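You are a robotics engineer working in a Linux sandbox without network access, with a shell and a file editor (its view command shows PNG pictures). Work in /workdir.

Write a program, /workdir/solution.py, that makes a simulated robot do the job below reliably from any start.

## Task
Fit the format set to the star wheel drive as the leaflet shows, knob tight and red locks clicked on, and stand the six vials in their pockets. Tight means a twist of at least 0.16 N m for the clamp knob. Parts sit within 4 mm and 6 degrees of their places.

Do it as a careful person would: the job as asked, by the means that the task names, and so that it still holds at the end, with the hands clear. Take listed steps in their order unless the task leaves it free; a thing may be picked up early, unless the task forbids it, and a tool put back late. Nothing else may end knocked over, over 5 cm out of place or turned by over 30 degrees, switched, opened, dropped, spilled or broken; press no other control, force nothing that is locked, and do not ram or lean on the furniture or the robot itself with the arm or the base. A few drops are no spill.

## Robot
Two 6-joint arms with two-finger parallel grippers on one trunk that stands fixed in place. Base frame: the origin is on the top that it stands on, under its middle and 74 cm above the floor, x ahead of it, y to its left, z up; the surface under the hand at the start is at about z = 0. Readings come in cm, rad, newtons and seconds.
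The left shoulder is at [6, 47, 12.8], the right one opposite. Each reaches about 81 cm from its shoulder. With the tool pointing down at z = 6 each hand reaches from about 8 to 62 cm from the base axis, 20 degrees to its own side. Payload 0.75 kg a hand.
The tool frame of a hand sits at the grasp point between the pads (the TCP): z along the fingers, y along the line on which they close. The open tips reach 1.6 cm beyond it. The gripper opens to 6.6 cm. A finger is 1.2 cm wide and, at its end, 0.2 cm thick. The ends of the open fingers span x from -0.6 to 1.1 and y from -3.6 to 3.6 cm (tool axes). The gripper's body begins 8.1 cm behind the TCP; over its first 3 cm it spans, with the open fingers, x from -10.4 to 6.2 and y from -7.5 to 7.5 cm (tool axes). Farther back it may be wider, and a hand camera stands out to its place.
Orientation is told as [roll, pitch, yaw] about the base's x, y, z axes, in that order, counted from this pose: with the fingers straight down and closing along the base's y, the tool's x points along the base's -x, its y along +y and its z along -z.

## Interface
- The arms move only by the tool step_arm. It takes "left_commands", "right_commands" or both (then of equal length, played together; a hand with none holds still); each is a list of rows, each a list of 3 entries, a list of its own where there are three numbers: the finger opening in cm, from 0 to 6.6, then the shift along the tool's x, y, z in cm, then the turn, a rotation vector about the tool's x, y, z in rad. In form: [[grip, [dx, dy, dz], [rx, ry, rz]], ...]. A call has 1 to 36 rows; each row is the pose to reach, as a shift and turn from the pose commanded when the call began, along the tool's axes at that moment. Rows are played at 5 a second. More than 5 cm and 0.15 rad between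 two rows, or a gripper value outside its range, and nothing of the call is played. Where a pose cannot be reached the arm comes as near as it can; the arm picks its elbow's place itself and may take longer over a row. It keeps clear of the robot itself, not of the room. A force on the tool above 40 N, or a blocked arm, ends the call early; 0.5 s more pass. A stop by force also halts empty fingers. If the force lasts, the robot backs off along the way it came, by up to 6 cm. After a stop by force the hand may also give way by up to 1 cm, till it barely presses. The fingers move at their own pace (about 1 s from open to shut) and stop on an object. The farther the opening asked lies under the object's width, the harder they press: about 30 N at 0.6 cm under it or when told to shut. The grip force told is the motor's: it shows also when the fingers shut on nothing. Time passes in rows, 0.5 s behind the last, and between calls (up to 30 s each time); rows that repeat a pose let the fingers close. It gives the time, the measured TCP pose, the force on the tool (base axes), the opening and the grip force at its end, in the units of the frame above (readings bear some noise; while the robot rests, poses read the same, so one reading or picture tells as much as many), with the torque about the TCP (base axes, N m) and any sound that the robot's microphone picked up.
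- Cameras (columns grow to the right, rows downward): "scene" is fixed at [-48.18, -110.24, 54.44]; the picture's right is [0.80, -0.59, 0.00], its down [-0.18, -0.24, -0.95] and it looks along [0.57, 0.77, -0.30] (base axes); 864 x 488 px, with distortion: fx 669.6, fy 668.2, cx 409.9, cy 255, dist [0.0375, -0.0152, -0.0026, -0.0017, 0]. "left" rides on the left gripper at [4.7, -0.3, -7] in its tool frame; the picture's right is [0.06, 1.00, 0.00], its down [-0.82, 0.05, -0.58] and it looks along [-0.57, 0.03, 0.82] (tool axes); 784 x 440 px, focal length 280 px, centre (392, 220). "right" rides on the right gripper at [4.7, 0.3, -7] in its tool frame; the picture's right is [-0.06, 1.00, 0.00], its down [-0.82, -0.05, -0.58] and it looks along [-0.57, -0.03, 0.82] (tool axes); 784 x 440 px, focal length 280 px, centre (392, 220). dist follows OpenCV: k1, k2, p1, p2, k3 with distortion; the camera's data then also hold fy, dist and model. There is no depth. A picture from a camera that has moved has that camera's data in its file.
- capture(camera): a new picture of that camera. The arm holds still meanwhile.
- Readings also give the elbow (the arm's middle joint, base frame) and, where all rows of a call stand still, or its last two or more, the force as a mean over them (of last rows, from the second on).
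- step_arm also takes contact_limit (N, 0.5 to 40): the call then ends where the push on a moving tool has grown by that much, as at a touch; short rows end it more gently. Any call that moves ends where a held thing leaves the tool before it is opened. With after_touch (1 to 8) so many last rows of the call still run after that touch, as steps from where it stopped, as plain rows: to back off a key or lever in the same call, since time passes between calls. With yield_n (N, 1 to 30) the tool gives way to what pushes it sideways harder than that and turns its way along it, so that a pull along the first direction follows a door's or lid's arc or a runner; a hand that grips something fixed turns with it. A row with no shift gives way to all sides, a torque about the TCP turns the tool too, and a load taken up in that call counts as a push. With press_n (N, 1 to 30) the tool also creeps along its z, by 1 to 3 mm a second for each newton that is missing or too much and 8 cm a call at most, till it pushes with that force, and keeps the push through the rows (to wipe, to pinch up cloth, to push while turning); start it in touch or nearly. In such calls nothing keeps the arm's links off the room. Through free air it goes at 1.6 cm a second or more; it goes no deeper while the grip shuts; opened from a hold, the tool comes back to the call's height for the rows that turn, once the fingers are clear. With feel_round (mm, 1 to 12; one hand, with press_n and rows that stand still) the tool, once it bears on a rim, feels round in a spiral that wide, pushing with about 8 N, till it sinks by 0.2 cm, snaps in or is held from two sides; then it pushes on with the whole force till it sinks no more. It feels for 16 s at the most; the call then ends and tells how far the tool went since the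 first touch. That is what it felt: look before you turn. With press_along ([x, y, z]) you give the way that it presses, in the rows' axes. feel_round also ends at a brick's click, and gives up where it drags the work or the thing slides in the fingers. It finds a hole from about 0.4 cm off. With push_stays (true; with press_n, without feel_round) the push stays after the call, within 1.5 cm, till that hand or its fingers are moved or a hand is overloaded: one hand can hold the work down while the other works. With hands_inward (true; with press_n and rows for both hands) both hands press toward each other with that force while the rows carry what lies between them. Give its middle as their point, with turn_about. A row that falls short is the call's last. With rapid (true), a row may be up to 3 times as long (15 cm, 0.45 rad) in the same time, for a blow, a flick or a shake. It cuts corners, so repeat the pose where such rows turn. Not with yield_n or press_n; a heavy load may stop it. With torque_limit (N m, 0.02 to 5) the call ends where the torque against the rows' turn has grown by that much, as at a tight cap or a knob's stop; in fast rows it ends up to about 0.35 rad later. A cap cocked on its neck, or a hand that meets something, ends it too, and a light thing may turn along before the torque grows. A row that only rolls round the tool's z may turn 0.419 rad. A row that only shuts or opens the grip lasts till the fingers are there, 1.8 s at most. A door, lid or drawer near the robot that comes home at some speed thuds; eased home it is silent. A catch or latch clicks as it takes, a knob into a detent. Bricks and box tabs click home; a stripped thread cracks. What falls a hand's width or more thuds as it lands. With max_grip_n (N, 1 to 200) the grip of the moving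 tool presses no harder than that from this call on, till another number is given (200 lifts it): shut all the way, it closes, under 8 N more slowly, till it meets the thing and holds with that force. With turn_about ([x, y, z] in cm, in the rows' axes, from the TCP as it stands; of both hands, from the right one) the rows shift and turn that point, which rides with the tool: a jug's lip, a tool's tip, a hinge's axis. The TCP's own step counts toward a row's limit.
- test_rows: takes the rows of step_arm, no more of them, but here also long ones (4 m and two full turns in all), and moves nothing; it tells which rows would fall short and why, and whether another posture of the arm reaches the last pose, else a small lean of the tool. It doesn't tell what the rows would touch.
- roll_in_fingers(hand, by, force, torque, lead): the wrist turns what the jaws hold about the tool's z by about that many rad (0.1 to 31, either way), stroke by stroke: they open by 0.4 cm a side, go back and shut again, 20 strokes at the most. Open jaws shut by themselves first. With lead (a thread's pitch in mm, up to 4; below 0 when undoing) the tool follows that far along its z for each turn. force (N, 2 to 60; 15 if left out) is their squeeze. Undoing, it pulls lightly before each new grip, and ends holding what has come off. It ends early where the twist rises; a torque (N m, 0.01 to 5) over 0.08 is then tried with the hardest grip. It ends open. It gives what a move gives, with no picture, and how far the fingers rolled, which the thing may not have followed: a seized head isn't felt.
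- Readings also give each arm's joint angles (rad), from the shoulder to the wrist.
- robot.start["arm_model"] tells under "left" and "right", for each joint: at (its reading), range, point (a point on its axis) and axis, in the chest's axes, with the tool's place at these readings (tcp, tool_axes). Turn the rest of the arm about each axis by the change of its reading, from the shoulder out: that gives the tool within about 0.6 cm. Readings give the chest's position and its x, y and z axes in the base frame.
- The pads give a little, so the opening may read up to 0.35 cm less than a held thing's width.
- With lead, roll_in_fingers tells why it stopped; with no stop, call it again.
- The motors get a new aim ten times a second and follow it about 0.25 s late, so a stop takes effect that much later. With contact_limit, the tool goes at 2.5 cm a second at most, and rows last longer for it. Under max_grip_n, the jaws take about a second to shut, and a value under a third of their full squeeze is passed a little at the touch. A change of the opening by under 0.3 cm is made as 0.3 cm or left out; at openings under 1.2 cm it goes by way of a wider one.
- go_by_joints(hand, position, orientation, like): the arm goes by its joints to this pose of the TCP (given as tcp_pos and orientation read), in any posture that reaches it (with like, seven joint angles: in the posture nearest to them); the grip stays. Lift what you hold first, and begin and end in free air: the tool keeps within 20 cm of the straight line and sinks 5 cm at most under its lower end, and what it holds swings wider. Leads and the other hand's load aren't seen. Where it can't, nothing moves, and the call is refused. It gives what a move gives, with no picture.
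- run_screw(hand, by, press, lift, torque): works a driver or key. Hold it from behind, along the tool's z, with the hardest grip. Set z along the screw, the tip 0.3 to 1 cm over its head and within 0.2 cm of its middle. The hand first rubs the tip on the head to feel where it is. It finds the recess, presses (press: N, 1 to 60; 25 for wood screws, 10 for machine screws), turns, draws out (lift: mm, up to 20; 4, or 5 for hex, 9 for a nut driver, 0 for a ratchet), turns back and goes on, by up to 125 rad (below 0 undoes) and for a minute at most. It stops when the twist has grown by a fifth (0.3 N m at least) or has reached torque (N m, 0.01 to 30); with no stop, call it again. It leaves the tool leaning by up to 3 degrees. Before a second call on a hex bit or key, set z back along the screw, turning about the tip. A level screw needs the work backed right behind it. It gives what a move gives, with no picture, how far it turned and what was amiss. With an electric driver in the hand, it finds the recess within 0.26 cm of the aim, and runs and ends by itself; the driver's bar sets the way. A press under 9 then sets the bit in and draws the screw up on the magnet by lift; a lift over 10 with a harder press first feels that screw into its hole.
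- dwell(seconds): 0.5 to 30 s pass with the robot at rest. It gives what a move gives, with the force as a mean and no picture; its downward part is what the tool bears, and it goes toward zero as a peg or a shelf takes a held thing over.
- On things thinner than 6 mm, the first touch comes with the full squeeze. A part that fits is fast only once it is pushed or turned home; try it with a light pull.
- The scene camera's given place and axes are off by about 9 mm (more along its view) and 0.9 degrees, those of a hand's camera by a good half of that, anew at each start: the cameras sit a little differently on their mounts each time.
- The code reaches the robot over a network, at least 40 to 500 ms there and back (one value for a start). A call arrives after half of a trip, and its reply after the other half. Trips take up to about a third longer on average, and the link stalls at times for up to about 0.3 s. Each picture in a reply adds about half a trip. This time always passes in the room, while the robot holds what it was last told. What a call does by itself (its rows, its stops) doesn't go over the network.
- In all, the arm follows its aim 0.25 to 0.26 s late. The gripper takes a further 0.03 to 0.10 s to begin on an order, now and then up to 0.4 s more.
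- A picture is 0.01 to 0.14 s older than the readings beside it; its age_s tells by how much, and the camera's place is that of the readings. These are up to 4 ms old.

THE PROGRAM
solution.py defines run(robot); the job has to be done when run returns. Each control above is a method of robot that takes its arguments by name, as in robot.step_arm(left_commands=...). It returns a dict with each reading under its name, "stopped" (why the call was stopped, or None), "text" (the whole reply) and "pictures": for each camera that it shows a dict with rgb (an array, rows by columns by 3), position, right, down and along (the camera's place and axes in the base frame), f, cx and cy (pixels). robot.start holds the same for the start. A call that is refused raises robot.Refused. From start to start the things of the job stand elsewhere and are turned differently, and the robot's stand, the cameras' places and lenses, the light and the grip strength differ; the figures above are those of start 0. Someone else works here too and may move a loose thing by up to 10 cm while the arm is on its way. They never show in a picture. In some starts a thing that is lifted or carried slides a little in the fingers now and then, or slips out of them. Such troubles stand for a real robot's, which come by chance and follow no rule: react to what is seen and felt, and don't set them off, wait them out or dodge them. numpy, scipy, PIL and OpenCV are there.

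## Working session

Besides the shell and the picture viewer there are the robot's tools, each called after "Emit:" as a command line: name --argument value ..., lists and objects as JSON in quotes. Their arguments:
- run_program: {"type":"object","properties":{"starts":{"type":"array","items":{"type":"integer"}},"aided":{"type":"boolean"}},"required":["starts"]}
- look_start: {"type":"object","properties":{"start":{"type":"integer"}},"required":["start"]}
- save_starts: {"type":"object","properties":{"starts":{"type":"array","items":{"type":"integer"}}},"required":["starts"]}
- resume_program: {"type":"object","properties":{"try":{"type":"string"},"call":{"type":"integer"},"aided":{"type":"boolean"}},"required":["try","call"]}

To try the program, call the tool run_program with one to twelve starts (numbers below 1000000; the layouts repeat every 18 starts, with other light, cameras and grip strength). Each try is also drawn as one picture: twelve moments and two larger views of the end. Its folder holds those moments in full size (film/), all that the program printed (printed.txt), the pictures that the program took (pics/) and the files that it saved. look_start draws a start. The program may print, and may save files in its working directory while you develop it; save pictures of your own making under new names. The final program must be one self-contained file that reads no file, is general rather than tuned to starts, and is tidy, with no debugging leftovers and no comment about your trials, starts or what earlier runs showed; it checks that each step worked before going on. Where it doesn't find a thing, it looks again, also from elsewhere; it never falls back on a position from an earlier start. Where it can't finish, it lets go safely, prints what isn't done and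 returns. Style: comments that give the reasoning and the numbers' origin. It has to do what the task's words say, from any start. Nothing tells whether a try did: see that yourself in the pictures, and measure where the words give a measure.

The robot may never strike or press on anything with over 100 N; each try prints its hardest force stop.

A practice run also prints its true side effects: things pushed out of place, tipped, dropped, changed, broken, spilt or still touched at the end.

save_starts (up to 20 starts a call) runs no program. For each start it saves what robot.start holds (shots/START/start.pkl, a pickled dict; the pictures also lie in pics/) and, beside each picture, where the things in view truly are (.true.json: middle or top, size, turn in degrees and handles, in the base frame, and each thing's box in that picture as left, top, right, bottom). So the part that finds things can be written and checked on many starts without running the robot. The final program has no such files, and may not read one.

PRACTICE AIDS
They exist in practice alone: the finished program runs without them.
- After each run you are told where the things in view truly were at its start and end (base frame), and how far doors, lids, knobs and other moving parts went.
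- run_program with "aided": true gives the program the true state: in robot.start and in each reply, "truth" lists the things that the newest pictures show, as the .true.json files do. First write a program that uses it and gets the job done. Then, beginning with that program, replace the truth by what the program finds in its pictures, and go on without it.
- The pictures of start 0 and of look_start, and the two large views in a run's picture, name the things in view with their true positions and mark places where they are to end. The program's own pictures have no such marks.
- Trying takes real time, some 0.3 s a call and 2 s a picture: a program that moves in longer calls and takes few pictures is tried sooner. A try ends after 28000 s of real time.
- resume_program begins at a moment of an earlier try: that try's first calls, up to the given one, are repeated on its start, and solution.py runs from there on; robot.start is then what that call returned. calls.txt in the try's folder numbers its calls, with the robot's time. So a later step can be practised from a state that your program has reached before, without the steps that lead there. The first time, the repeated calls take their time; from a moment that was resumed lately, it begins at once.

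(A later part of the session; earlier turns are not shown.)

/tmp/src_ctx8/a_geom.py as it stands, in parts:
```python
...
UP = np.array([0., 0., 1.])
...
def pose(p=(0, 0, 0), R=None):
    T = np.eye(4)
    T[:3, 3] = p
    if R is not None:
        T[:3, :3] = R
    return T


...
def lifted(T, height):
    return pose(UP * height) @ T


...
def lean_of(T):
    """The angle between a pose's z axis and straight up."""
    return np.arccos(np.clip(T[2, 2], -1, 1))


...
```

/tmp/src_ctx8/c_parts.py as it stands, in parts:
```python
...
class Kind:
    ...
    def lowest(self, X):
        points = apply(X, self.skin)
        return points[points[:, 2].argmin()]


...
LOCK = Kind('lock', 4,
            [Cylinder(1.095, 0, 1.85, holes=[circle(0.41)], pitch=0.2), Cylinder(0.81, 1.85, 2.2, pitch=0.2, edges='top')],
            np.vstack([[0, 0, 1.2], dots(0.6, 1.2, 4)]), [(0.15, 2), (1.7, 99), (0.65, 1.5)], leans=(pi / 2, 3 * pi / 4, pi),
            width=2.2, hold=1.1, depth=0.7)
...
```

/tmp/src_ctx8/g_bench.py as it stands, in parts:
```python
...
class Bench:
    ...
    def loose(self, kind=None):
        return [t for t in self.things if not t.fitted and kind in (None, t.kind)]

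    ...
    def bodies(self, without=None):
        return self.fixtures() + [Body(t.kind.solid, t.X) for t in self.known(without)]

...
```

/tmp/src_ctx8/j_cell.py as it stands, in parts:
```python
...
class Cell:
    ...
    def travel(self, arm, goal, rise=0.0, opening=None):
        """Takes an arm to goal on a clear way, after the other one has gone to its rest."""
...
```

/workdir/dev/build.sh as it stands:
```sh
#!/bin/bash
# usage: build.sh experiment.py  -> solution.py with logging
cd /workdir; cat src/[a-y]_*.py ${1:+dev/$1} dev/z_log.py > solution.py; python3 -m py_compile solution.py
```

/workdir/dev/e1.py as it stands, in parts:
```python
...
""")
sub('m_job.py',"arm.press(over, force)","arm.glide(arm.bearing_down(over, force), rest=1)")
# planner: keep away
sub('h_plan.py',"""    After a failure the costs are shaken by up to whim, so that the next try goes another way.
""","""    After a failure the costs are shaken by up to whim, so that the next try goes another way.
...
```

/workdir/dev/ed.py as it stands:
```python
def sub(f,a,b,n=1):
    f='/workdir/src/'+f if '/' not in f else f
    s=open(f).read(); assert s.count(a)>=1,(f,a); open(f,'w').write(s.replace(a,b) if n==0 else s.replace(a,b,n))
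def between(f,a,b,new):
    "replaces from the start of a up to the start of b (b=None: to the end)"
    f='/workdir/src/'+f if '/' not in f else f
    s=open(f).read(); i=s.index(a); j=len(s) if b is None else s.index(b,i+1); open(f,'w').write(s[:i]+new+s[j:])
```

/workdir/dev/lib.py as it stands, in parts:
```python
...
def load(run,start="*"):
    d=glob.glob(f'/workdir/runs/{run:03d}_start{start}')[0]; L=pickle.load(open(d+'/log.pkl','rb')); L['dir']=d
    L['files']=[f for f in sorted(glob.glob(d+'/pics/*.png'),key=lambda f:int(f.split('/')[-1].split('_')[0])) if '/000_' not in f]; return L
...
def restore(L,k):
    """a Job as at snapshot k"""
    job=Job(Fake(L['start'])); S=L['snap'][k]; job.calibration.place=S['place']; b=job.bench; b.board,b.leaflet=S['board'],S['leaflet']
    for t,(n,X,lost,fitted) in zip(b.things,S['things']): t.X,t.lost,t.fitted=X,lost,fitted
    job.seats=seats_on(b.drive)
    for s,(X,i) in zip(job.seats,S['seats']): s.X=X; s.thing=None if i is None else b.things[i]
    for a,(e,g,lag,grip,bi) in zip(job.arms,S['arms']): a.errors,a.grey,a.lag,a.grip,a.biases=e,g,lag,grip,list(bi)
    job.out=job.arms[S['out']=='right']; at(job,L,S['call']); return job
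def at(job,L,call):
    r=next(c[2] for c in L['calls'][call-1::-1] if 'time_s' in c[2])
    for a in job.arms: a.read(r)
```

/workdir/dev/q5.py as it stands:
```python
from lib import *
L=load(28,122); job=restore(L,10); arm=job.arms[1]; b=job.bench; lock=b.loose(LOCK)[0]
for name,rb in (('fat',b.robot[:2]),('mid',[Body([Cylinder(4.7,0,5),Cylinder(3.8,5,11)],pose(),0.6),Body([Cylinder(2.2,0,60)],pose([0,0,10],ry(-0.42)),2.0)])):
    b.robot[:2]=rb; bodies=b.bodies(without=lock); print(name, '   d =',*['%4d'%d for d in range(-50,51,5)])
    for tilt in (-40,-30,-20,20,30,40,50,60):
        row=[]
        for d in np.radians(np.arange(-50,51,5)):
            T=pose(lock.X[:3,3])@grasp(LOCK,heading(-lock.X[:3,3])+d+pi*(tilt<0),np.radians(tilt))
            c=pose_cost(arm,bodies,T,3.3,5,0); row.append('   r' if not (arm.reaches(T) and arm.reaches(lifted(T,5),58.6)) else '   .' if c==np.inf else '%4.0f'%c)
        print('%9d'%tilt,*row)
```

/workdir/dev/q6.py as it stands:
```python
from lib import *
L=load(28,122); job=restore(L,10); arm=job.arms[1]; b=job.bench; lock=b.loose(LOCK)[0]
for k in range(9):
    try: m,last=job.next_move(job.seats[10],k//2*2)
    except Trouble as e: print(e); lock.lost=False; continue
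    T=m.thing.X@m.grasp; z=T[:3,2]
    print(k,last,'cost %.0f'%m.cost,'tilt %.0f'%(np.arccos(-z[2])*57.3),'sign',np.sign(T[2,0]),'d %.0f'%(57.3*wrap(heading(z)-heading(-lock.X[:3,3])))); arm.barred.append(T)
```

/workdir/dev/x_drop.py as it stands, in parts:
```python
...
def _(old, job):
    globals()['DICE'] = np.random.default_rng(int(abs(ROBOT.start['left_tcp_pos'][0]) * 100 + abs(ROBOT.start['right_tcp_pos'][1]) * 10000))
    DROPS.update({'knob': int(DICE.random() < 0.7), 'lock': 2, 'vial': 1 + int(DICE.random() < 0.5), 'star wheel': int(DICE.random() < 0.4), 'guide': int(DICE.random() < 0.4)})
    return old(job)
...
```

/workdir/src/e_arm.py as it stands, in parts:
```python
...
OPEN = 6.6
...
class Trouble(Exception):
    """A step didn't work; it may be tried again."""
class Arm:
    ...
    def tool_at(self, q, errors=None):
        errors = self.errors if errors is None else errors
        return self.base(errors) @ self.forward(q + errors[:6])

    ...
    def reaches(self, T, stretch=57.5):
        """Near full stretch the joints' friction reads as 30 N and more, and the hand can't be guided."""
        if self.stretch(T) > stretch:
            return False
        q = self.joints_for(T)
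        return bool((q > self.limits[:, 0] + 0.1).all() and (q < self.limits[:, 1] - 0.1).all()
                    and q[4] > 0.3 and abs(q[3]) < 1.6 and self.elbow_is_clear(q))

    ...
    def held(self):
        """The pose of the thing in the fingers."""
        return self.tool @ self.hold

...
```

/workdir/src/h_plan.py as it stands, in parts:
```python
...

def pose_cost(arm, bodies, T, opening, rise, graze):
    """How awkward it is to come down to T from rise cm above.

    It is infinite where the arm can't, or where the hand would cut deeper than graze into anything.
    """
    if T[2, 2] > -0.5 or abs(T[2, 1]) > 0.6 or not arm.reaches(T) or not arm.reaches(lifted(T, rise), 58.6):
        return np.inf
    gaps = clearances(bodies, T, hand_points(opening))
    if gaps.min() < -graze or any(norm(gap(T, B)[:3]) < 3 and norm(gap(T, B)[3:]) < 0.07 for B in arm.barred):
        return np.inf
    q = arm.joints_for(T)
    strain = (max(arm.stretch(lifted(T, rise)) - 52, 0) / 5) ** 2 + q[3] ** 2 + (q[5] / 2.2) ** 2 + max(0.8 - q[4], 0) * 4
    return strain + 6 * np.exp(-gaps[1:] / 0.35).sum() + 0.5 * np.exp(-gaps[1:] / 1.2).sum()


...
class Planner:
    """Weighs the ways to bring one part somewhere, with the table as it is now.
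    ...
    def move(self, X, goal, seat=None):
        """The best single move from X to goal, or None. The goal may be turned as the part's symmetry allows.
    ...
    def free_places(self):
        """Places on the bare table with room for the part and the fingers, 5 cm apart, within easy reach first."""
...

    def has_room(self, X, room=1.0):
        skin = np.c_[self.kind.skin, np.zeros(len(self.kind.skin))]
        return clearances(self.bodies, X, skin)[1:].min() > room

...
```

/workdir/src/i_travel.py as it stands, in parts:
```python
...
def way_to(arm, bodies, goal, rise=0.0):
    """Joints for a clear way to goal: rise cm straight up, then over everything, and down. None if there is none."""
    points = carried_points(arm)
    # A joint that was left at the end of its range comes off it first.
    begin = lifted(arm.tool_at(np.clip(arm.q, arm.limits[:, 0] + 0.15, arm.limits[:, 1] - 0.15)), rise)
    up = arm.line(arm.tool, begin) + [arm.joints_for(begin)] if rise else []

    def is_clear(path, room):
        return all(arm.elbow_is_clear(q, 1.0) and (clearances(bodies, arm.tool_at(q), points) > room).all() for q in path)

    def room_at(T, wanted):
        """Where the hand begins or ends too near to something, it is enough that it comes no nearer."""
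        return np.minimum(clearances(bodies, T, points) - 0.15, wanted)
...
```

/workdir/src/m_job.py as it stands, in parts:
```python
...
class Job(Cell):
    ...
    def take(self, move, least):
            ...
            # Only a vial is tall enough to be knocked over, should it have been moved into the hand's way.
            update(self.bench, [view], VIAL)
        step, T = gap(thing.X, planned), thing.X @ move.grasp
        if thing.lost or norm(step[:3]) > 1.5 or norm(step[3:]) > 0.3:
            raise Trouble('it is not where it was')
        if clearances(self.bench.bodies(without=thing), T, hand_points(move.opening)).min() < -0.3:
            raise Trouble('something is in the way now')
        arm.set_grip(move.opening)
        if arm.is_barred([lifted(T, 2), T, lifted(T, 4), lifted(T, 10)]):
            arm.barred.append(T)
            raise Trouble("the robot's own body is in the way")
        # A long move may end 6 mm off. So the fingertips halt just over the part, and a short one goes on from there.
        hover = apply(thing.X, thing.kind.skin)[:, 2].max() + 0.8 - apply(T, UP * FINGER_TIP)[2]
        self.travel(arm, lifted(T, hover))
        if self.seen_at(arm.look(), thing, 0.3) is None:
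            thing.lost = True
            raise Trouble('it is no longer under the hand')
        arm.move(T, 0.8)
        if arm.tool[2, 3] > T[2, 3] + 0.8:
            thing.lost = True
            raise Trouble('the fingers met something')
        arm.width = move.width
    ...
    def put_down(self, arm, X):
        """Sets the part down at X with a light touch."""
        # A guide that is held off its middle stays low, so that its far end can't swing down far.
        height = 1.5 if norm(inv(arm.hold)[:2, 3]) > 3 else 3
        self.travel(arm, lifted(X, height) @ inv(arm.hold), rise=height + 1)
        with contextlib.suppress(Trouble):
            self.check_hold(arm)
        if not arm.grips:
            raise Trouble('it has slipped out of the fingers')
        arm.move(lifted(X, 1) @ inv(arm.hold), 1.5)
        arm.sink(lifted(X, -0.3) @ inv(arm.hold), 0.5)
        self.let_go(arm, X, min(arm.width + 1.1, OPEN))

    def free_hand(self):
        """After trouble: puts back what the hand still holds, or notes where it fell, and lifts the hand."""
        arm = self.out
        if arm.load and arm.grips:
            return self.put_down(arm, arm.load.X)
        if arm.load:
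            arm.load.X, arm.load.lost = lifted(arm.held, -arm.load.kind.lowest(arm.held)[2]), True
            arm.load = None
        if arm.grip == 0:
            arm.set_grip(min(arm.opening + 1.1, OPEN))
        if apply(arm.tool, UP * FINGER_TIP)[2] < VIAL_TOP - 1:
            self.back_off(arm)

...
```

Emit:
run_program --starts '[113,122,131,158,176,132,139,129,133,149]' --aided true

```text
start 113: the program ran to its end; ended at 1099 s after 602 calls; force stops 0; side effects: none; picture: runs/032_start113/film.png
truly, at the start (base frame, cm): bronze thrust ring middle [25.5, -8.1, 1.6], turned 44.0 degrees; thick steel washer middle [54.8, 23.8, 0.4], turned -57.0 degrees; star wheel middle [18.0, 18.1, 1.1], turned 175.0 degrees; star wheel middle [37.2, 18.5, 1.1], turned -110.0 degrees; curved guide middle [31.9, -22.9, 0.7], turned -94.0 degrees; curved guide middle [18.7, -48.0, 0.7], turned 176.0 degrees; test vial middle [49.1, -37.8, 3.9], turned 24.0 degrees; test vial middle [33.1, -35.4, 3.9], turned -48.0 degrees; test vial middle [49.4, -30.8, 3.9], turned -70.0 degrees; test vial middle [20.7, -34.3, 3.9], turned -141.0 degrees; test vial middle [43.4, -52.7, 3.9], turned -94.0 degrees; clamp knob middle [32.5, 34.4, 2.8], turned 95.0 degrees; quick lock middle [14.2, 33.3, 1.1], turned 174.0 degrees; quick lock middle [9.8, 2.9, 1.1], turned -115.0 degrees; quick lock middle [0.1, -14.7, 1.1], turned 178.0 degrees; leaflet middle [54.4, -4.0, 13.3], turned -90.0 degrees
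truly, at the end (base frame, cm): thick steel washer middle [28.0, -4.0, 6.8], turned -83.0 degrees; star wheel middle [28.0, -4.0, 5.3], turned 179.0 degrees; star wheel middle [28.0, -4.0, 3.1], turned -91.0 degrees; curved guide middle [28.0, 3.6, 3.5], turned 90.0 degrees; curved guide middle [28.0, -11.6, 3.5], turned -90.0 degrees; test vial middle [28.0, -10.4, 5.1], turned 52.0 degrees; test vial middle [23.5, 0.7, 5.1], turned 55.0 degrees; test vial middle [32.7, 0.6, 5.1], turned -59.0 degrees; test vial middle [23.4, -8.5, 5.1], turned -147.0 degrees; test vial middle [28.1, 2.5, 5.1], turned -78.0 degrees; test vial middle [32.6, -8.5, 5.1], turned 21.0 degrees; clamp knob middle [28.0, -4.0, 8.9], turned -171.0 degrees; quick lock middle [33.8, -11.4, 5.3], turned -104.0 degrees; quick lock middle [22.2, -11.4, 5.3], turned -179.0 degrees; quick lock middle [22.2, 3.4, 5.3], turned 145.0 degrees; hub board middle [32.5, 32.5, 0.9], turned -90.0 degrees
real 1768 s; cpu 296 calls 602 pics 125

start 122: the program ran to its end; ended at 1186 s after 643 calls; force stops 0; side effects: none; picture: runs/032_start122/film.png
truly, at the start (base frame, cm): bronze thrust ring middle [40.5, 47.8, 0.4], turned 21.0 degrees; thick steel washer middle [32.0, 47.5, 0.4], turned -53.0 degrees; star wheel middle [14.7, 15.6, 1.1], turned -102.0 degrees; star wheel middle [42.2, 23.5, 1.1], turned -110.0 degrees; curved guide middle [36.3, -17.6, 0.7], turned -91.0 degrees; curved guide middle [33.0, -25.2, 0.7], turned -90.0 degrees; test vial middle [37.1, -46.2, 3.9], turned 68.0 degrees; test vial middle [58.4, -39.1, 3.9], turned 23.0 degrees; test vial middle [47.6, -25.4, 3.9], turned -154.0 degrees; test vial middle [23.3, -32.0, 3.9], turned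 134.0 degrees; test vial middle [43.9, -32.9, 3.9], turned 24.0 degrees; test vial middle [60.2, -31.4, 3.9], turned 28.0 degrees; clamp knob middle [21.0, 35.3, 1.6], turned 162.0 degrees; quick lock middle [45.9, 11.1, 1.1], turned -146.0 degrees; quick lock middle [1.9, -7.3, 1.1], turned -64.0 degrees; quick lock middle [2.7, -25.7, 1.1], turned -143.0 degrees
truly, at the end (base frame, cm): thick steel washer middle [33.0, 1.0, 6.8], turned -40.0 degrees; star wheel middle [33.0, 1.0, 5.3], turned -91.0 degrees; star wheel middle [33.0, 1.0, 3.1], turned -91.0 degrees; curved guide middle [33.0, 8.6, 3.5], turned 90.0 degrees; curved guide middle [33.1, -6.6, 3.5], turned -90.0 degrees; test vial middle [32.9, -5.3, 5.1], turned 83.0 degrees; test vial middle [37.7, 5.6, 5.1], turned 25.0 degrees; test vial middle [37.5, -3.6, 5.1], turned -130.0 degrees; test vial middle [33.1, 7.4, 5.1], turned 179.0 degrees; test vial middle [28.6, 5.6, 5.1], turned 78.0 degrees; test vial middle [28.5, -3.6, 5.1], turned 59.0 degrees; clamp knob middle [33.0, 1.0, 8.9], turned -48.0 degrees; quick lock middle [38.8, 8.4, 5.3], turned -9.0 degrees; quick lock middle [38.8, -6.4, 5.3], turned -68.0 degrees; quick lock middle [27.2, -6.4, 5.3], turned -170.0 degrees; quick lock middle [27.2, 8.4, 5.3], turned -59.0 degrees
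real 1902 s; cpu 344 calls 643 pics 128

start 131: the program ran to its end; ended at 1062 s after 584 calls; force stops 0; side effects: none; picture: runs/032_start131/film.png
truly, at the start (base frame, cm): bronze thrust ring middle [25.5, -8.1, 1.6], turned 44.0 degrees; thick steel washer middle [54.8, 23.8, 0.4], turned -57.0 degrees; star wheel middle [18.0, 18.1, 1.1], turned 175.0 degrees; star wheel middle [37.2, 18.5, 1.1], turned -110.0 degrees; curved guide middle [31.9, -22.9, 0.7], turned -94.0 degrees; curved guide middle [18.7, -48.0, 0.7], turned 176.0 degrees; test vial middle [49.1, -37.8, 3.9], turned 24.0 degrees; test vial middle [33.1, -35.4, 3.9], turned -48.0 degrees; test vial middle [17.5, -24.6, 3.9], turned -75.0 degrees; test vial middle [49.4, -30.8, 3.9], turned -70.0 degrees; test vial middle [20.7, -34.3, 3.9], turned -141.0 degrees; test vial middle [43.4, -52.7, 3.9], turned -94.0 degrees; clamp knob middle [32.5, 34.4, 2.8], turned 95.0 degrees; quick lock middle [14.2, 33.3, 1.1], turned 174.0 degrees; quick lock middle [9.8, 2.9, 1.1], turned -115.0 degrees; quick lock middle [0.1, -14.7, 1.1], turned 178.0 degrees
truly, at the end (base frame, cm): thick steel washer middle [28.1, -4.0, 6.8], turned -68.0 degrees; star wheel middle [28.0, -4.0, 5.3], turned -180.0 degrees; star wheel middle [28.0, -4.0, 3.1], turned -90.0 degrees; curved guide middle [28.0, 3.6, 3.5], turned 91.0 degrees; curved guide middle [28.0, -11.6, 3.5], turned -89.0 degrees; test vial middle [27.9, -10.3, 5.1], turned 53.0 degrees; test vial middle [23.4, 0.5, 5.1], turned 55.0 degrees; test vial middle [32.5, 0.6, 5.1], turned -78.0 degrees; test vial middle [23.4, -8.6, 5.1], turned -137.0 degrees; test vial middle [27.9, 2.6, 5.1], turned -68.0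 degrees; test vial middle [32.6, -8.5, 5.1], turned 23.0 degrees; clamp knob middle [28.0, -4.0, 8.9], turned -176.0 degrees; quick lock middle [22.2, 3.4, 5.3], turned 113.0 degrees; quick lock middle [33.8, -11.4, 5.3], turned -100.0 degrees; quick lock middle [33.8, 3.4, 5.3], turned -179.0 degrees; quick lock middle [22.2, -11.4, 5.3], turned 94.0 degrees
real 1717 s; cpu 274 calls 584 pics 119

start 158: the program ran to its end; ended at 924 s after 472 calls; force stops 0; side effects: none; picture: runs/032_start158/film.png
truly, at the start (base frame, cm): bronze thrust ring middle [40.5, 47.8, 0.4], turned 21.0 degrees; thick steel washer middle [32.0, 47.5, 0.4], turned -53.0 degrees; star wheel middle [14.7, 15.6, 1.1], turned -102.0 degrees; star wheel middle [42.2, 23.5, 1.1], turned -110.0 degrees; curved guide middle [36.3, -17.6, 0.7], turned -91.0 degrees; curved guide middle [33.0, -25.2, 0.7], turned -90.0 degrees; test vial middle [37.1, -46.2, 3.9], turned 68.0 degrees; test vial middle [58.3, -39.1, 3.9], turned 23.0 degrees; test vial middle [47.6, -25.4, 3.9], turned -154.0 degrees; test vial middle [23.3, -32.0, 3.9], turned 134.0 degrees; test vial middle [43.8, -32.9, 3.9], turned 24.0 degrees; test vial middle [60.2, -31.4, 3.9], turned 28.0 degrees; clamp knob middle [21.0, 35.3, 1.6], turned 162.0 degrees; quick lock middle [45.9, 11.1, 1.1], turned -146.0 degrees; quick lock middle [1.9, -7.3, 1.1], turned -64.0 degrees; quick lock middle [2.7, -25.7, 1.1], turned -143.0 degrees
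truly, at the end (base frame, cm): thick steel washer middle [33.1, 1.0, 6.8], turned -36.0 degrees; star wheel middle [33.0, 1.0, 5.3], turned -90.0 degrees; star wheel middle [33.0, 1.0, 3.1], turned -90.0 degrees; curved guide middle [33.0, 8.6, 3.5], turned 89.0 degrees; curved guide middle [33.0, -6.6, 3.5], turned -90.0 degrees; test vial middle [37.1, -46.2, 3.9], turned 68.0 degrees; test vial middle [58.3, -39.1, 3.9], turned 23.0 degrees; test vial middle [47.6, -25.4, 3.9], turned -154.0 degrees; test vial middle [23.3, -32.0, 3.9], turned 134.0 degrees; test vial middle [43.8, -32.9, 3.9], turned 24.0 degrees; test vial middle [60.2, -31.4, 3.9], turned 28.0 degrees; clamp knob middle [33.0, 1.0, 8.9], turned 6.0 degrees; quick lock middle [38.8, 8.4, 5.3], turned 1.0 degrees; quick lock middle [2.5, -7.2, 1.1], turned -57.0 degrees; quick lock middle [27.2, -6.4, 5.3], turned 171.0 degrees; quick lock middle [27.2, 8.4, 5.3], turned -60.0 degrees
real 1620 s; cpu 275 calls 472 pics 94

start 176: the program ran to its end; ended at 934 s after 515 calls; force stops 0; side effects: none; picture: runs/032_start176/film.png
truly, at the start (base frame, cm): bronze thrust ring middle [40.5, 47.8, 0.4], turned 21.0 degrees; thick steel washer middle [32.0, 47.5, 0.4], turned -53.0 degrees; star wheel middle [14.7, 15.6, 1.1], turned -102.0 degrees; star wheel middle [42.2, 23.5, 1.1], turned -110.0 degrees; curved guide middle [36.3, -17.6, 0.7], turned -91.0 degrees; curved guide middle [33.0, -25.2, 0.7], turned -90.0 degrees; test vial middle [37.1, -46.2, 3.9], turned 68.0 degrees; test vial middle [58.4, -39.1, 3.9], turned 23.0 degrees; test vial middle [47.6, -25.4, 3.9], turned -154.0 degrees; test vial middle [23.3, -32.0, 3.9], turned 134.0 degrees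; test vial middle [43.9, -32.9, 3.9], turned 24.0 degrees; test vial middle [60.2, -31.4, 3.9], turned 28.0 degrees; clamp knob middle [21.0, 35.3, 1.6], turned 162.0 degrees; quick lock middle [45.9, 11.1, 1.1], turned -146.0 degrees; quick lock middle [1.9, -7.3, 1.1], turned -64.0 degrees; quick lock middle [2.7, -25.7, 1.1], turned -143.0 degrees
truly, at the end (base frame, cm): thick steel washer middle [33.0, 1.0, 6.8], turned -37.0 degrees; star wheel middle [33.0, 1.0, 5.3], turned -90.0 degrees; star wheel middle [33.0, 1.0, 3.1], turned -90.0 degrees; curved guide middle [32.9, 8.6, 3.5], turned 90.0 degrees; curved guide middle [32.9, -6.6, 3.5], turned -90.0 degrees; test vial middle [37.1, -46.2, 3.9], turned 68.0 degrees; test vial middle [58.4, -39.1, 3.9], turned 23.0 degrees; test vial middle [47.6, -25.4, 3.9], turned -154.0 degrees; test vial middle [23.3, -32.0, 3.9], turned 134.0 degrees; test vial middle [43.9, -32.9, 3.9], turned 24.0 degrees; test vial middle [60.2, -31.4, 3.9], turned 28.0 degrees; clamp knob middle [33.0, 1.0, 8.9], turned 7.0 degrees; quick lock middle [38.8, 8.4, 5.3], turned -23.0 degrees; quick lock middle [3.6, -8.0, 1.1], turned -138.0 degrees; quick lock middle [27.2, 8.4, 5.3], turned -50.0 degrees; hub board middle [37.5, 37.5, 0.9], turned -90.0 degrees
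real 1671 s; cpu 305 calls 515 pics 104

start 132: the program ran to its end; ended at 1230 s after 663 calls; force stops 0; side effects: none; picture: runs/032_start132/film.png
truly, at the start (base frame, cm): bronze thrust ring middle [60.2, 42.7, 0.4], turned 54.0 degrees; thick steel washer middle [34.9, -1.4, 1.6], turned -106.0 degrees; star wheel middle [16.4, 16.3, 1.1], turned 169.0 degrees; star wheel middle [47.2, 18.5, 1.1], turned -110.0 degrees; curved guide middle [38.0, -23.7, 0.7], turned -90.0 degrees; curved guide middle [37.6, -33.0, 0.7], turned -92.0 degrees; test vial middle [18.3, -30.4, 3.9], turned 1.0 degrees; test vial middle [38.5, -40.7, 3.9], turned -70.0 degrees; test vial middle [7.6, -17.9, 3.9], turned 152.0 degrees; test vial middle [32.2, -41.2, 3.9], turned 6.0 degrees; test vial middle [16.3, -35.8, 3.9], turned -173.0 degrees; test vial middle [50.7, -41.2, 3.9], turned 37.0 degrees; clamp knob middle [27.9, 38.6, 1.6], turned -126.0 degrees; quick lock middle [24.4, -14.5, 1.1], turned -116.0 degrees; quick lock middle [23.7, -6.9, 1.1], turned -58.0 degrees; quick lock middle [15.6, -8.1, 1.1], turned -24.0 degrees
truly, at the end (base frame, cm): thick steel washer middle [38.1, -4.0, 6.8], turned -83.0 degrees; star wheel middle [38.0, -4.0, 5.3], turned -179.0 degrees; star wheel middle [38.0, -4.0, 3.1], turned -89.0 degrees; curved guide middle [38.0, 3.6, 3.5], turned 90.0 degrees; curved guide middle [38.1, -11.6, 3.5], turned -90.0 degrees; test vial middle [33.4, 0.5, 5.1], turned 76.0 degrees; test vial middle [42.6, -8.5, 5.1], turned 34.0 degrees; test vial middle [37.9, 2.4, 5.1], turned -140.0 degrees; test vial middle [38.1, -10.3, 5.1], turned 26.0 degrees; test vial middle [33.7, -8.7, 5.1], turned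 -26.0 degrees; test vial middle [42.5, 0.6, 5.1], turned 33.0 degrees; clamp knob middle [38.0, -4.0, 8.9], turned -175.0 degrees; quick lock middle [32.2, -11.4, 5.3], turned -109.0 degrees; quick lock middle [43.8, 3.4, 5.3], turned -9.0 degrees; quick lock middle [32.2, 3.4, 5.3], turned -9.0 degrees; quick lock middle [43.8, -11.4, 5.3], turned 71.0 degrees
real 1849 s; cpu 299 calls 663 pics 132

start 139: the program ran to its end; ended at 1180 s after 600 calls; force stops 0; side effects: none; picture: runs/032_start139/film.png
truly, at the start (base frame, cm): bronze thrust ring middle [64.1, 24.9, 0.4], turned 139.0 degrees; thick steel washer middle [17.6, 23.6, 0.4], turned -83.0 degrees; star wheel middle [30.5, 18.5, 1.1], turned -78.0 degrees; star wheel middle [47.2, 18.5, 1.1], turned -110.0 degrees; curved guide middle [10.9, -12.2, 0.7], turned -18.0 degrees; curved guide middle [40.8, -30.8, 0.7], turned -85.0 degrees; test vial middle [42.5, -38.3, 3.9], turned 111.0 degrees; test vial middle [42.8, -21.4, 3.9], turned -87.0 degrees; test vial middle [30.7, -51.0, 3.9], turned 161.0 degrees; test vial middle [42.2, -44.9, 3.9], turned 0.0 degrees; test vial middle [20.1, -36.4, 3.9], turned 24.0 degrees; test vial middle [43.9, -51.1, 3.9], turned -79.0 degrees; clamp knob middle [50.0, 37.2, 2.8], turned -16.0 degrees; quick lock middle [51.1, 1.6, 1.1], turned 178.0 degrees; quick lock middle [20.9, 2.8, 1.1], turned 30.0 degrees; quick lock middle [14.7, 14.9, 1.1], turned 70.0 degrees
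truly, at the end (base frame, cm): thick steel washer middle [38.0, -4.0, 6.8], turned -163.0 degrees; star wheel middle [38.0, -4.0, 5.3], turned 0.0 degrees; star wheel middle [38.0, -4.0, 3.1], turned -90.0 degrees; curved guide middle [38.1, 3.6, 3.5], turned 90.0 degrees; curved guide middle [38.0, -11.6, 3.5], turned -90.0 degrees; test vial middle [33.5, 0.5, 5.1], turned -147.0 degrees; test vial middle [42.7, 0.5, 5.1], turned -119.0 degrees; test vial middle [42.5, -8.7, 5.1], turned -117.0 degrees; test vial middle [38.0, -10.3, 5.1], turned 45.0 degrees; test vial middle [38.1, 2.6, 5.1], turned 131.0 degrees; test vial middle [33.5, -8.6, 5.1], turned -52.0 degrees; clamp knob middle [38.0, -4.0, 8.9], turned -51.0 degrees; quick lock middle [32.2, -11.4, 5.3], turned 163.0 degrees; quick lock middle [32.2, 3.4, 5.3], turned 46.0 degrees; quick lock middle [43.8, -11.4, 5.3], turned 9.0 degrees; quick lock middle [43.8, 3.4, 5.3], turned 178.0 degrees
real 1834 s; cpu 286 calls 600 pics 122

start 129: the program ran to its end; ended at 1166 s after 617 calls; force stops 0; side effects: none; picture: runs/032_start129/film.png
truly, at the start (base frame, cm): bronze thrust ring middle [57.0, 42.6, 0.4], turned 96.0 degrees; thick steel washer middle [49.3, 44.4, 0.4], turned 45.0 degrees; star wheel middle [12.1, 23.6, 1.1], turned 6.0 degrees; star wheel middle [42.2, 23.5, 1.1], turned -110.0 degrees; curved guide middle [31.4, -16.0, 0.7], turned 89.0 degrees; curved guide middle [32.3, -24.4, 0.7], turned -93.0 degrees; test vial middle [33.8, -34.0, 3.9], turned 108.0 degrees; test vial middle [53.7, -46.1, 3.9], turned -92.0 degrees; test vial middle [5.9, -32.9, 3.9], turned 31.0 degrees; test vial middle [46.4, -28.9, 3.9], turned 110.0 degrees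; test vial middle [12.4, -28.2, 3.9], turned -143.0 degrees; test vial middle [32.8, -44.8, 3.9], turned -64.0 degrees; clamp knob middle [32.5, 44.7, 1.6], turned 90.0 degrees; quick lock middle [46.0, -14.9, 1.1], turned 78.0 degrees; quick lock middle [46.8, 0.8, 1.1], turned -93.0 degrees; quick lock middle [13.9, 0.2, 1.1], turned 71.0 degrees
truly, at the end (base frame, cm): thick steel washer middle [32.9, 1.0, 6.8], turned -46.0 degrees; star wheel middle [33.0, 1.0, 5.3], turned 90.0 degrees; star wheel middle [33.0, 1.0, 3.1], turned -89.0 degrees; curved guide middle [33.0, -6.5, 3.5], turned -90.0 degrees; curved guide middle [33.0, 8.6, 3.5], turned 90.0 degrees; test vial middle [37.6, -3.5, 5.1], turned 154.0 degrees; test vial middle [37.6, 5.5, 5.1], turned -82.0 degrees; test vial middle [28.5, -3.5, 5.1], turned 152.0 degrees; test vial middle [28.4, 5.6, 5.1], turned -173.0 degrees; test vial middle [32.9, 7.4, 5.1], turned -108.0 degrees; test vial middle [33.0, -5.4, 5.1], turned -43.0 degrees; clamp knob middle [33.0, 1.0, 8.9], turned 112.0 degrees; quick lock middle [38.8, -6.4, 5.3], turned 32.0 degrees; quick lock middle [38.8, 8.4, 5.3], turned -5.0 degrees; quick lock middle [27.2, 8.4, 5.3], turned 36.0 degrees; hub board middle [37.5, 37.5, 0.9], turned -90.0 degrees
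real 1830 s; cpu 328 calls 617 pics 122

start 133: the program ran to its end; ended at 1153 s after 636 calls; force stops 0; side effects: none; picture: runs/032_start133/film.png
truly, at the start (base frame, cm): bronze thrust ring middle [48.9, 39.4, 1.3], turned -10.0 degrees; thick steel washer middle [32.6, 38.3, 0.4], turned 171.0 degrees; star wheel middle [28.7, 22.6, 1.1], turned -74.0 degrees; star wheel middle [47.2, 18.5, 1.1], turned -110.0 degrees; curved guide middle [33.6, -22.9, 0.7], turned -93.0 degrees; curved guide middle [38.0, -30.2, 0.7], turned -90.0 degrees; test vial middle [17.9, -38.2, 3.9], turned -173.0 degrees; test vial middle [46.0, -37.5, 3.9], turned 175.0 degrees; test vial middle [19.3, -19.7, 3.9], turned -32.0 degrees; test vial middle [23.5, -45.2, 3.9], turned -123.0 degrees; test vial middle [19.4, -32.6, 3.9], turned -94.0 degrees; clamp knob middle [56.2, 41.3, 1.6], turned -38.0 degrees; quick lock middle [50.0, -0.3, 1.1], turned -39.0 degrees; quick lock middle [25.2, -1.6, 1.1], turned -138.0 degrees; quick lock middle [50.9, -12.5, 1.1], turned -174.0 degrees; quick lock middle [18.8, -6.4, 1.1], turned 87.0 degrees
truly, at the end (base frame, cm): thick steel washer middle [38.0, -4.0, 6.8], turned -169.0 degrees; star wheel middle [38.0, -4.0, 5.3], turned 1.0 degrees; star wheel middle [38.0, -4.0, 3.1], turned -89.0 degrees; curved guide middle [38.1, -11.6, 3.5], turned -90.0 degrees; curved guide middle [38.0, 3.6, 3.5], turned 90.0 degrees; test vial middle [33.6, -8.6, 5.1], turned -9.0 degrees; test vial middle [42.5, 0.5, 5.1], turned -122.0 degrees; test vial middle [38.0, 2.6, 5.1], turned 62.0 degrees; test vial middle [33.5, 0.5, 5.1], turned 67.0 degrees; test vial middle [38.0, -10.4, 5.1], turned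 -74.0 degrees; test vial middle [42.6, -8.5, 5.1], turned -49.0 degrees; clamp knob middle [38.0, -4.0, 8.9], turned 7.0 degrees; quick lock middle [32.2, -11.4, 5.3], turned -53.0 degrees; quick lock middle [43.8, -11.4, 5.3], turned -164.0 degrees; quick lock middle [32.2, 3.4, 5.3], turned -112.0 degrees; quick lock middle [43.8, 3.4, 5.3], turned 91.0 degrees
real 1795 s; cpu 283 calls 636 pics 124

start 149: the program ran to its end; ended at 1199 s after 603 calls; force stops 0; side effects: none; picture: runs/032_start149/film.png
truly, at the start (base frame, cm): bronze thrust ring middle [25.5, -8.1, 1.6], turned 44.0 degrees; thick steel washer middle [54.8, 23.8, 0.4], turned -57.0 degrees; star wheel middle [18.0, 18.1, 1.1], turned 175.0 degrees; star wheel middle [37.2, 18.5, 1.1], turned -110.0 degrees; curved guide middle [31.9, -22.9, 0.7], turned -94.0 degrees; curved guide middle [18.7, -48.0, 0.7], turned 176.0 degrees; test vial middle [49.1, -37.8, 3.9], turned 24.0 degrees; test vial middle [33.1, -35.4, 3.9], turned -48.0 degrees; test vial middle [17.5, -24.6, 3.9], turned -75.0 degrees; test vial middle [49.4, -30.8, 3.9], turned -70.0 degrees; test vial middle [20.7, -34.3, 3.9], turned -141.0 degrees; test vial middle [43.4, -52.7, 3.9], turned -94.0 degrees; clamp knob middle [32.5, 34.4, 2.8], turned 95.0 degrees; quick lock middle [14.2, 33.3, 1.1], turned 174.0 degrees; quick lock middle [9.8, 2.9, 1.1], turned -115.0 degrees; quick lock middle [0.1, -14.7, 1.1], turned 178.0 degrees
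truly, at the end (base frame, cm): thick steel washer middle [28.0, -4.0, 6.8], turned -84.0 degrees; star wheel middle [28.0, -4.0, 5.3], turned 180.0 degrees; star wheel middle [28.0, -4.0, 3.1], turned -90.0 degrees; curved guide middle [28.1, 3.6, 3.5], turned 90.0 degrees; curved guide middle [28.0, -11.6, 3.5], turned -89.0 degrees; test vial middle [28.1, -10.5, 5.1], turned 54.0 degrees; test vial middle [23.3, 0.6, 5.1], turned 55.0 degrees; test vial middle [32.6, 0.7, 5.1], turned -78.0 degrees; test vial middle [23.3, -8.5, 5.1], turned -140.0 degrees; test vial middle [27.9, 2.6, 5.1], turned -71.0 degrees; test vial middle [32.6, -8.5, 5.1], turned 22.0 degrees; clamp knob middle [28.0, -4.0, 8.9], turned -175.0 degrees; quick lock middle [33.8, 3.4, 5.3], turned -109.0 degrees; quick lock middle [33.8, -11.4, 5.3], turned -107.0 degrees; quick lock middle [22.2, -11.4, 5.3], turned -140.0 degrees; quick lock middle [22.2, 3.4, 5.3], turned 136.0 degrees
real 1834 s; cpu 282 calls 603 pics 122
```

```bash
cd /workdir; for s in 122 158 176; do echo "## $s"; awk '/== lock/{n++} n>=4' runs/032_start$s/out.txt | awk '/== vial/{exit} {print}' | cut -c1-260; done
```

```text
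## 122
== lock call 443 t829
  near p92  q0.86 n88 [-0.2 -0.3 0.4 0.3 0.3 -0.7]
 take c443 p92 lock r tilt 40 cost 15 at [1.3 -6.9 0.0] to [38.1 -6.4 4.2] seen [-0.1 -2.0 0.0 0.1 -0.0 -0.0] down [-0.5 0.2 -0.9] open 2.07
  hold p93 q0.78 0.78 [0.6 0.1 -0.1 0.1 0.3 0.3] open 2.07 z 6.60
  aim q0.58 n42 [-0.3 0.9 -0.0]
  descend from [-0.2 0.2 16.1 0.3 0.2 -0.1] 4.74[0.3 0.3] 4.48 end [0.5 0.5 2.8 0.3 -0.1 -0.2]
  hold p94 q0.82 0.82 [0.0 -0.2 -0.2 0.1 -0.3 0.6] open 2.07 z 4.50
  click True 1 pushes 'snap' z 4.35
  seen p95  q0.79 n92 [0.1 1.2 1.1 0.3 0.4 -0.8]
## 158
== lock call 444 t885
  near p93  q0.87 n89 [0.5 -0.4 -0.6 0.2 0.2 -0.1]
 take c444 p93 lock r tilt 40 cost 16 at [1.3 -6.9 0.0] to [38.1 -6.4 4.2] seen [-1.5 -1.2 0.0 0.1 0.1 0.0] down [-0.4 0.0 1.0] open 2.02
lock: the right arm was held up (None)
  hold p94 q0.78 0.78 [-0.1 -0.4 1.3 0.7 4.0 0.7] open 2.02 z 0.90
lock: the right arm was held up (None)
lock: the right arm was held up (None)
lock: the right arm was held up (None)
lock: the right arm was held up (None)
lock: the right arm was held up (None)
lock: the right arm was held up (None)
lock: the right arm was held up (None)
lock: the right arm was held up (None)
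lock: the right arm was held up (None)
giving up: the lock could not be fitted
not done: lock, vial, vial, vial, vial, vial, vial
end t924 cpu275 heard [(388, 'snap'), (413, 'snap'), (437, 'snap')]
## 176
== lock call 449 t844
  near p97  q0.84 n87 [-0.3 -0.1 -0.4 0.5 0.3 -0.2]
 take c449 p97 lock r tilt 40 cost 14 at [1.3 -7.2 0.0] to [38.1 -6.5 4.2] seen [-0.8 -1.2 0.0 0.1 0.0 0.0] down [-0.7 -0.0 0.6] open 2.08
lock: the right arm was held up (None)
  hold p98 q0.84 0.82 [0.8 0.1 0.2 -0.2 0.5 -0.1] open 2.08 z 1.34
  near p100  q0.86 n86 [-0.0 0.2 -0.4 0.6 0.7 0.4]
 take c469 p100 lock r tilt 40 cost 14 at [1.2 -7.3 0.0] to [38.1 -6.5 4.2] seen [2.1 2.9 0.0 0.1 -0.0 -0.0] down [0.6 0.1 -0.0] open 2.08
lock: the right arm was held up (None)
  hold p101 q0.87 0.87 [-0.2 0.3 -0.3 -0.2 0.2 -0.1] open 2.08 z 1.91
  near p103  q0.87 n88 [-0.1 -0.5 -0.3 0.2 0.4 -0.2]
 take c489 p103 lock r tilt 40 cost 16 at [1.5 -7.0 0.0] to [38.1 -6.5 4.2] seen [1.4 1.3 -0.0 -0.0 0.1 0.0] down [-0.4 0.2 0.3] open 2.05
lock: the right arm was held up (None)
  hold p104 q0.80 0.84 [0.5 -0.0 1.3 0.3 4.3 0.3] open 2.05 z 0.87
lock: the right arm was held up (None)
lock: the right arm was held up (None)
lock: the right arm was held up (None)
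lock: the right arm was held up (None)
lock: the right arm was held up (None)
lock: the right arm was held up (None)
lock: the right arm was held up (None)
giving up: the lock could not be fitted
not done: lock, vial, vial, vial, vial, vial, vial
end t934 cpu305 heard [(394, 'snap'), (417, 'snap'), (442, 'snap')]
```

```bash
cd /workdir/dev; python3 - <<'EOF'
from lib import *
L=load(32,158)
for i in range(452,460):
    c=L['calls'][i]; print(i+1,c[0],c[2].get('right_tcp_pos'),c[2]['text'][:170].replace('\n',' | '))
from ed import *
sub('h_plan.py', '''def pose_cost(arm, bodies, T, opening, rise, graze):''', '''def withdrawn(T, height):
    """The tool's pose so much higher. Beside the mast it goes back along the fingers, to keep off the rim of its foot."""
    return T @ pose([0, 0, height / min(T[2, 2], -0.5)]) if norm(T[:2, 3]) < 10.5 else lifted(T, height)


def pose_cost(arm, bodies, T, opening, rise, graze):''')
sub('h_plan.py', "not arm.reaches(lifted(T, rise), 58.6)", "not arm.reaches(withdrawn(T, rise), 58.6)")
sub('i_travel.py', "begin = lifted(arm.tool_at(np.clip(", "begin = withdrawn(arm.tool_at(np.clip(")
sub('i_travel.py', "rise cm straight up, then", "rise cm up, then")
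sub('m_job.py', "[lifted(T, 2), T, lifted(T, 4), lifted(T, 10)]", "[withdrawn(T, 2), T, withdrawn(T, 4), lifted(withdrawn(T, 4), 6)]")
sub('m_job.py', "self.travel(arm, lifted(T, hover))", "self.travel(arm, withdrawn(T, hover))")
sub('m_job.py', "self.travel(arm, lifted(X, height) @ inv(arm.hold), rise=height + 1)", "self.travel(arm, withdrawn(X @ inv(arm.hold), height), rise=height + 1)")
sub('m_job.py', "arm.move(lifted(X, 1) @ inv(arm.hold), 1.5)", "arm.move(withdrawn(X @ inv(arm.hold), 1), 1.5)")
EOF
python3 q6.py; sed -n 1,12p q5.py >/dev/null; python3 q5.py | head -9
```

```text
453 step_arm [2.16, -7.99, 0.64] time_s: 905.7 | left_tcp_pos: [32.11, 46.69, 25.55] | left_orientation: [-0.045, -0.004, 0.017] | left_ft_force: [1.6, 0.9, -0.2] | left_ft_torque: [-0.01, 0.01, 0.03] | left_openi
454 step_arm [2.14, -7.89, 0.72] time_s: 906.8 | left_tcp_pos: [32.11, 46.69, 25.55] | left_orientation: [-0.045, -0.004, 0.017] | left_ft_force: [2.4, -0.4, 0.2] | left_mean force: [1.6, 0.15, 0.36] | left_ft_tor
455 step_arm [2.2, -7.92, 1.71] time_s: 907.7 | left_tcp_pos: [32.1, 46.69, 25.55] | left_orientation: [-0.045, -0.004, 0.017] | left_ft_force: [1.2, -0.3, -0.3] | left_ft_torque: [0.0, 0.0, 0.01] | left_opening:
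456 step_arm [2.22, -7.89, 1.76] time_s: 908.7 | left_tcp_pos: [32.1, 46.69, 25.55] | left_orientation: [-0.045, -0.004, 0.017] | left_ft_force: [2.4, -1.2, -0.8] | left_ft_torque: [0.03, 0.0, 0.03] | left_opening
457 capture None taken
458 step_arm [2.25, -7.77, 1.86] time_s: 910.1 | left_tcp_pos: [32.1, 46.69, 25.56] | left_orientation: [-0.045, -0.004, 0.017] | left_ft_force: [2.1, 0.1, -0.3] | left_ft_torque: [0.02, 0.0, 0.01] | left_opening:
459 step_arm [2.29, -7.28, 1.64] time_s: 911.6 | left_tcp_pos: [32.1, 46.69, 25.56] | left_orientation: [-0.045, -0.004, 0.017] | left_ft_force: [1.7, -0.6, 0.5] | left_ft_torque: [0.01, -0.02, 0.0] | left_opening
460 step_arm [2.3, -7.26, 1.6] time_s: 912.9 | left_tcp_pos: [32.1, 46.69, 25.56] | left_orientation: [-0.045, -0.004, 0.017] | left_ft_force: [1.8, -0.2, -0.6] | left_ft_torque: [0.01, 0.0, 0.01] | left_opening
0 True cost 15 tilt 40 sign 1.0 d 33
1 True cost 14 tilt 40 sign 1.0 d 23
2 True cost 16 tilt 40 sign 1.0 d 28
3 True cost 21 tilt 40 sign 1.0 d -42
4 True cost 22 tilt 40 sign 1.0 d 38
5 True cost 23 tilt 40 sign 1.0 d -32
6 True cost 25 tilt 40 sign 1.0 d 48
7 True cost 20 tilt 40 sign 1.0 d -37
8 True cost 23 tilt 40 sign 1.0 d 43
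fat    d =  -50  -45  -40  -35  -30  -25  -20  -15  -10   -5    0    5   10   15   20   25   30   35   40   45   50
      -40    .    .   11    9    9    r    r    r    r    r    r    r    r    r    7    7    7    8    9    .    .
      -30    .    .    .    .    .    r    r    r    r    r    r    r    r    r    .    .    .    .    .    .    .
      -20    .    .    .    .    .    .    .    .    .    r    r    .    .    .    .    .    .    .    .    .    .
       20    .    .    .    .    .    .    .    .    .    .    .    .    .    .    .    .    .    .    .    .    .
       30    .    .    .    .    .    r    r    r    r    r    r    r    r    r    .    .    .    .    .    .    .
       40    .    .    .    .    .    r    r    r    r    r    r    r    r    r    .    .    .    .    .    .    .
       50    .    .    r    r    r    r    r    r    r    r    r    r    r    r    r    r    r    .    .    .    .
       60    r    r    r    r    r    r    r    r    r    r    r    r    r    r    r    r    r    r    .    .    .
```

```bash
cd /workdir/dev; python3 - <<'EOF'
from ed import *
sub('m_job.py', '''        if arm.load and arm.grips:
            return self.put_down(arm, arm.load.X)
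''', '''        if arm.load and arm.grips:
            with contextlib.suppress(Trouble):
                return self.put_down(arm, arm.load.X)
        if arm.load and arm.grips:
            return self.put_down(arm, Planner(self.arms, self.bench, arm.load).spare_place(arm))
''')
sub('h_plan.py', '''    def has_room(self''', '''    def spare_place(self, arm):
        """The best pose on the table for the part in this arm's fingers, turned just as it is held."""
        turn = pose(R=arm.held[:3, :3])
        goals = [pose(place - UP * self.kind.lowest(turn)[2]) @ turn for place in self.free_places()]
        costs = [pose_cost(arm, self.bodies, X @ inv(arm.hold), min(arm.width + 1.1, OPEN), 3.0, 0.3) for X in goals]
        if min(costs, default=np.inf) == np.inf:
            raise Trouble('there is no place to set it down')
        return goals[np.argmin(costs)]

    def has_room(self''')
EOF
./build.sh x_job.py; cat > q7.py <<'EOF'
from lib import *
L=load(32,158); job=restore(L,10); arm=job.arms[1]; b=job.bench; lock=b.loose(LOCK)[0]; at(job,L,455)
arm.load,arm.hold,arm.width=lock,inv(arm.tool)@lifted(lock.X,1),2.2
t=time.time(); X=Planner(job.arms,b,lock).spare_place(arm); print(X[:3,3],lean_of(X),time.time()-t)
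p=way_to(arm,b.bodies(without=lock),withdrawn(X@inv(arm.hold),3),4); print(len(p)); print(np.array([arm.tool_at(q)[:3,3] for q in p[:9]]).round(1)); print(np.array(p[:9]).round(2))
EOF
python3 q7.py
```

```text
[ 47.    -43.5     0.001] 0.0012103561641072715 0.34831738471984863
36
[[  2.5  -8.5   3.9]
 [  3.3  -9.5   5.4]
 [  4.1 -10.2   6.7]
 [  4.1 -10.2   6.7]
 [  4.1 -10.2   8.6]
 [  4.1 -10.2  11.2]
 [  4.1 -10.2  13.2]
 [  5.7  -9.8  13.3]
 [  7.3  -9.5  13.4]]
[[ 1.41  0.14  2.3   1.14  0.53  1.3 ]
 [ 1.38  0.07  2.32  1.07  0.57  1.36]
 [ 1.35  0.02  2.32  1.01  0.61  1.4 ]
 [ 1.35  0.02  2.32  1.01  0.61  1.4 ]
 [ 1.35 -0.03  2.3   0.93  0.65  1.5 ]
 [ 1.35 -0.08  2.26  0.85  0.71  1.62]
 [ 1.35 -0.12  2.22  0.79  0.75  1.7 ]
 [ 1.3  -0.1   2.19  0.78  0.79  1.67]
 [ 1.25 -0.08  2.16  0.77  0.82  1.64]]
```

```bash
cd /workdir/dev; python3 - <<'EOF'
from ed import *
sub('h_plan.py', '''        costs = [pose_cost(arm, self.bodies, X @ inv(arm.hold), min(arm.width + 1.1, OPEN), 3.0, 0.3) for X in goals]
''', '''        costs = [pose_cost(arm, self.bodies, X @ inv(arm.hold), min(arm.width + 1.1, OPEN), 3.0, 0.3)
                 + 0.1 * norm(X[:3, 3] - arm.held[:3, 3]) for X in goals]
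''')
sub('h_plan.py', "The best pose on the table for the part", "A good pose on the table nearby for the part")
EOF
./build.sh x_job.py; python3 q7.py | head -1
```

```text
[ 17.    -13.5     0.001] 0.0012103561641072715 0.3267374038696289
```

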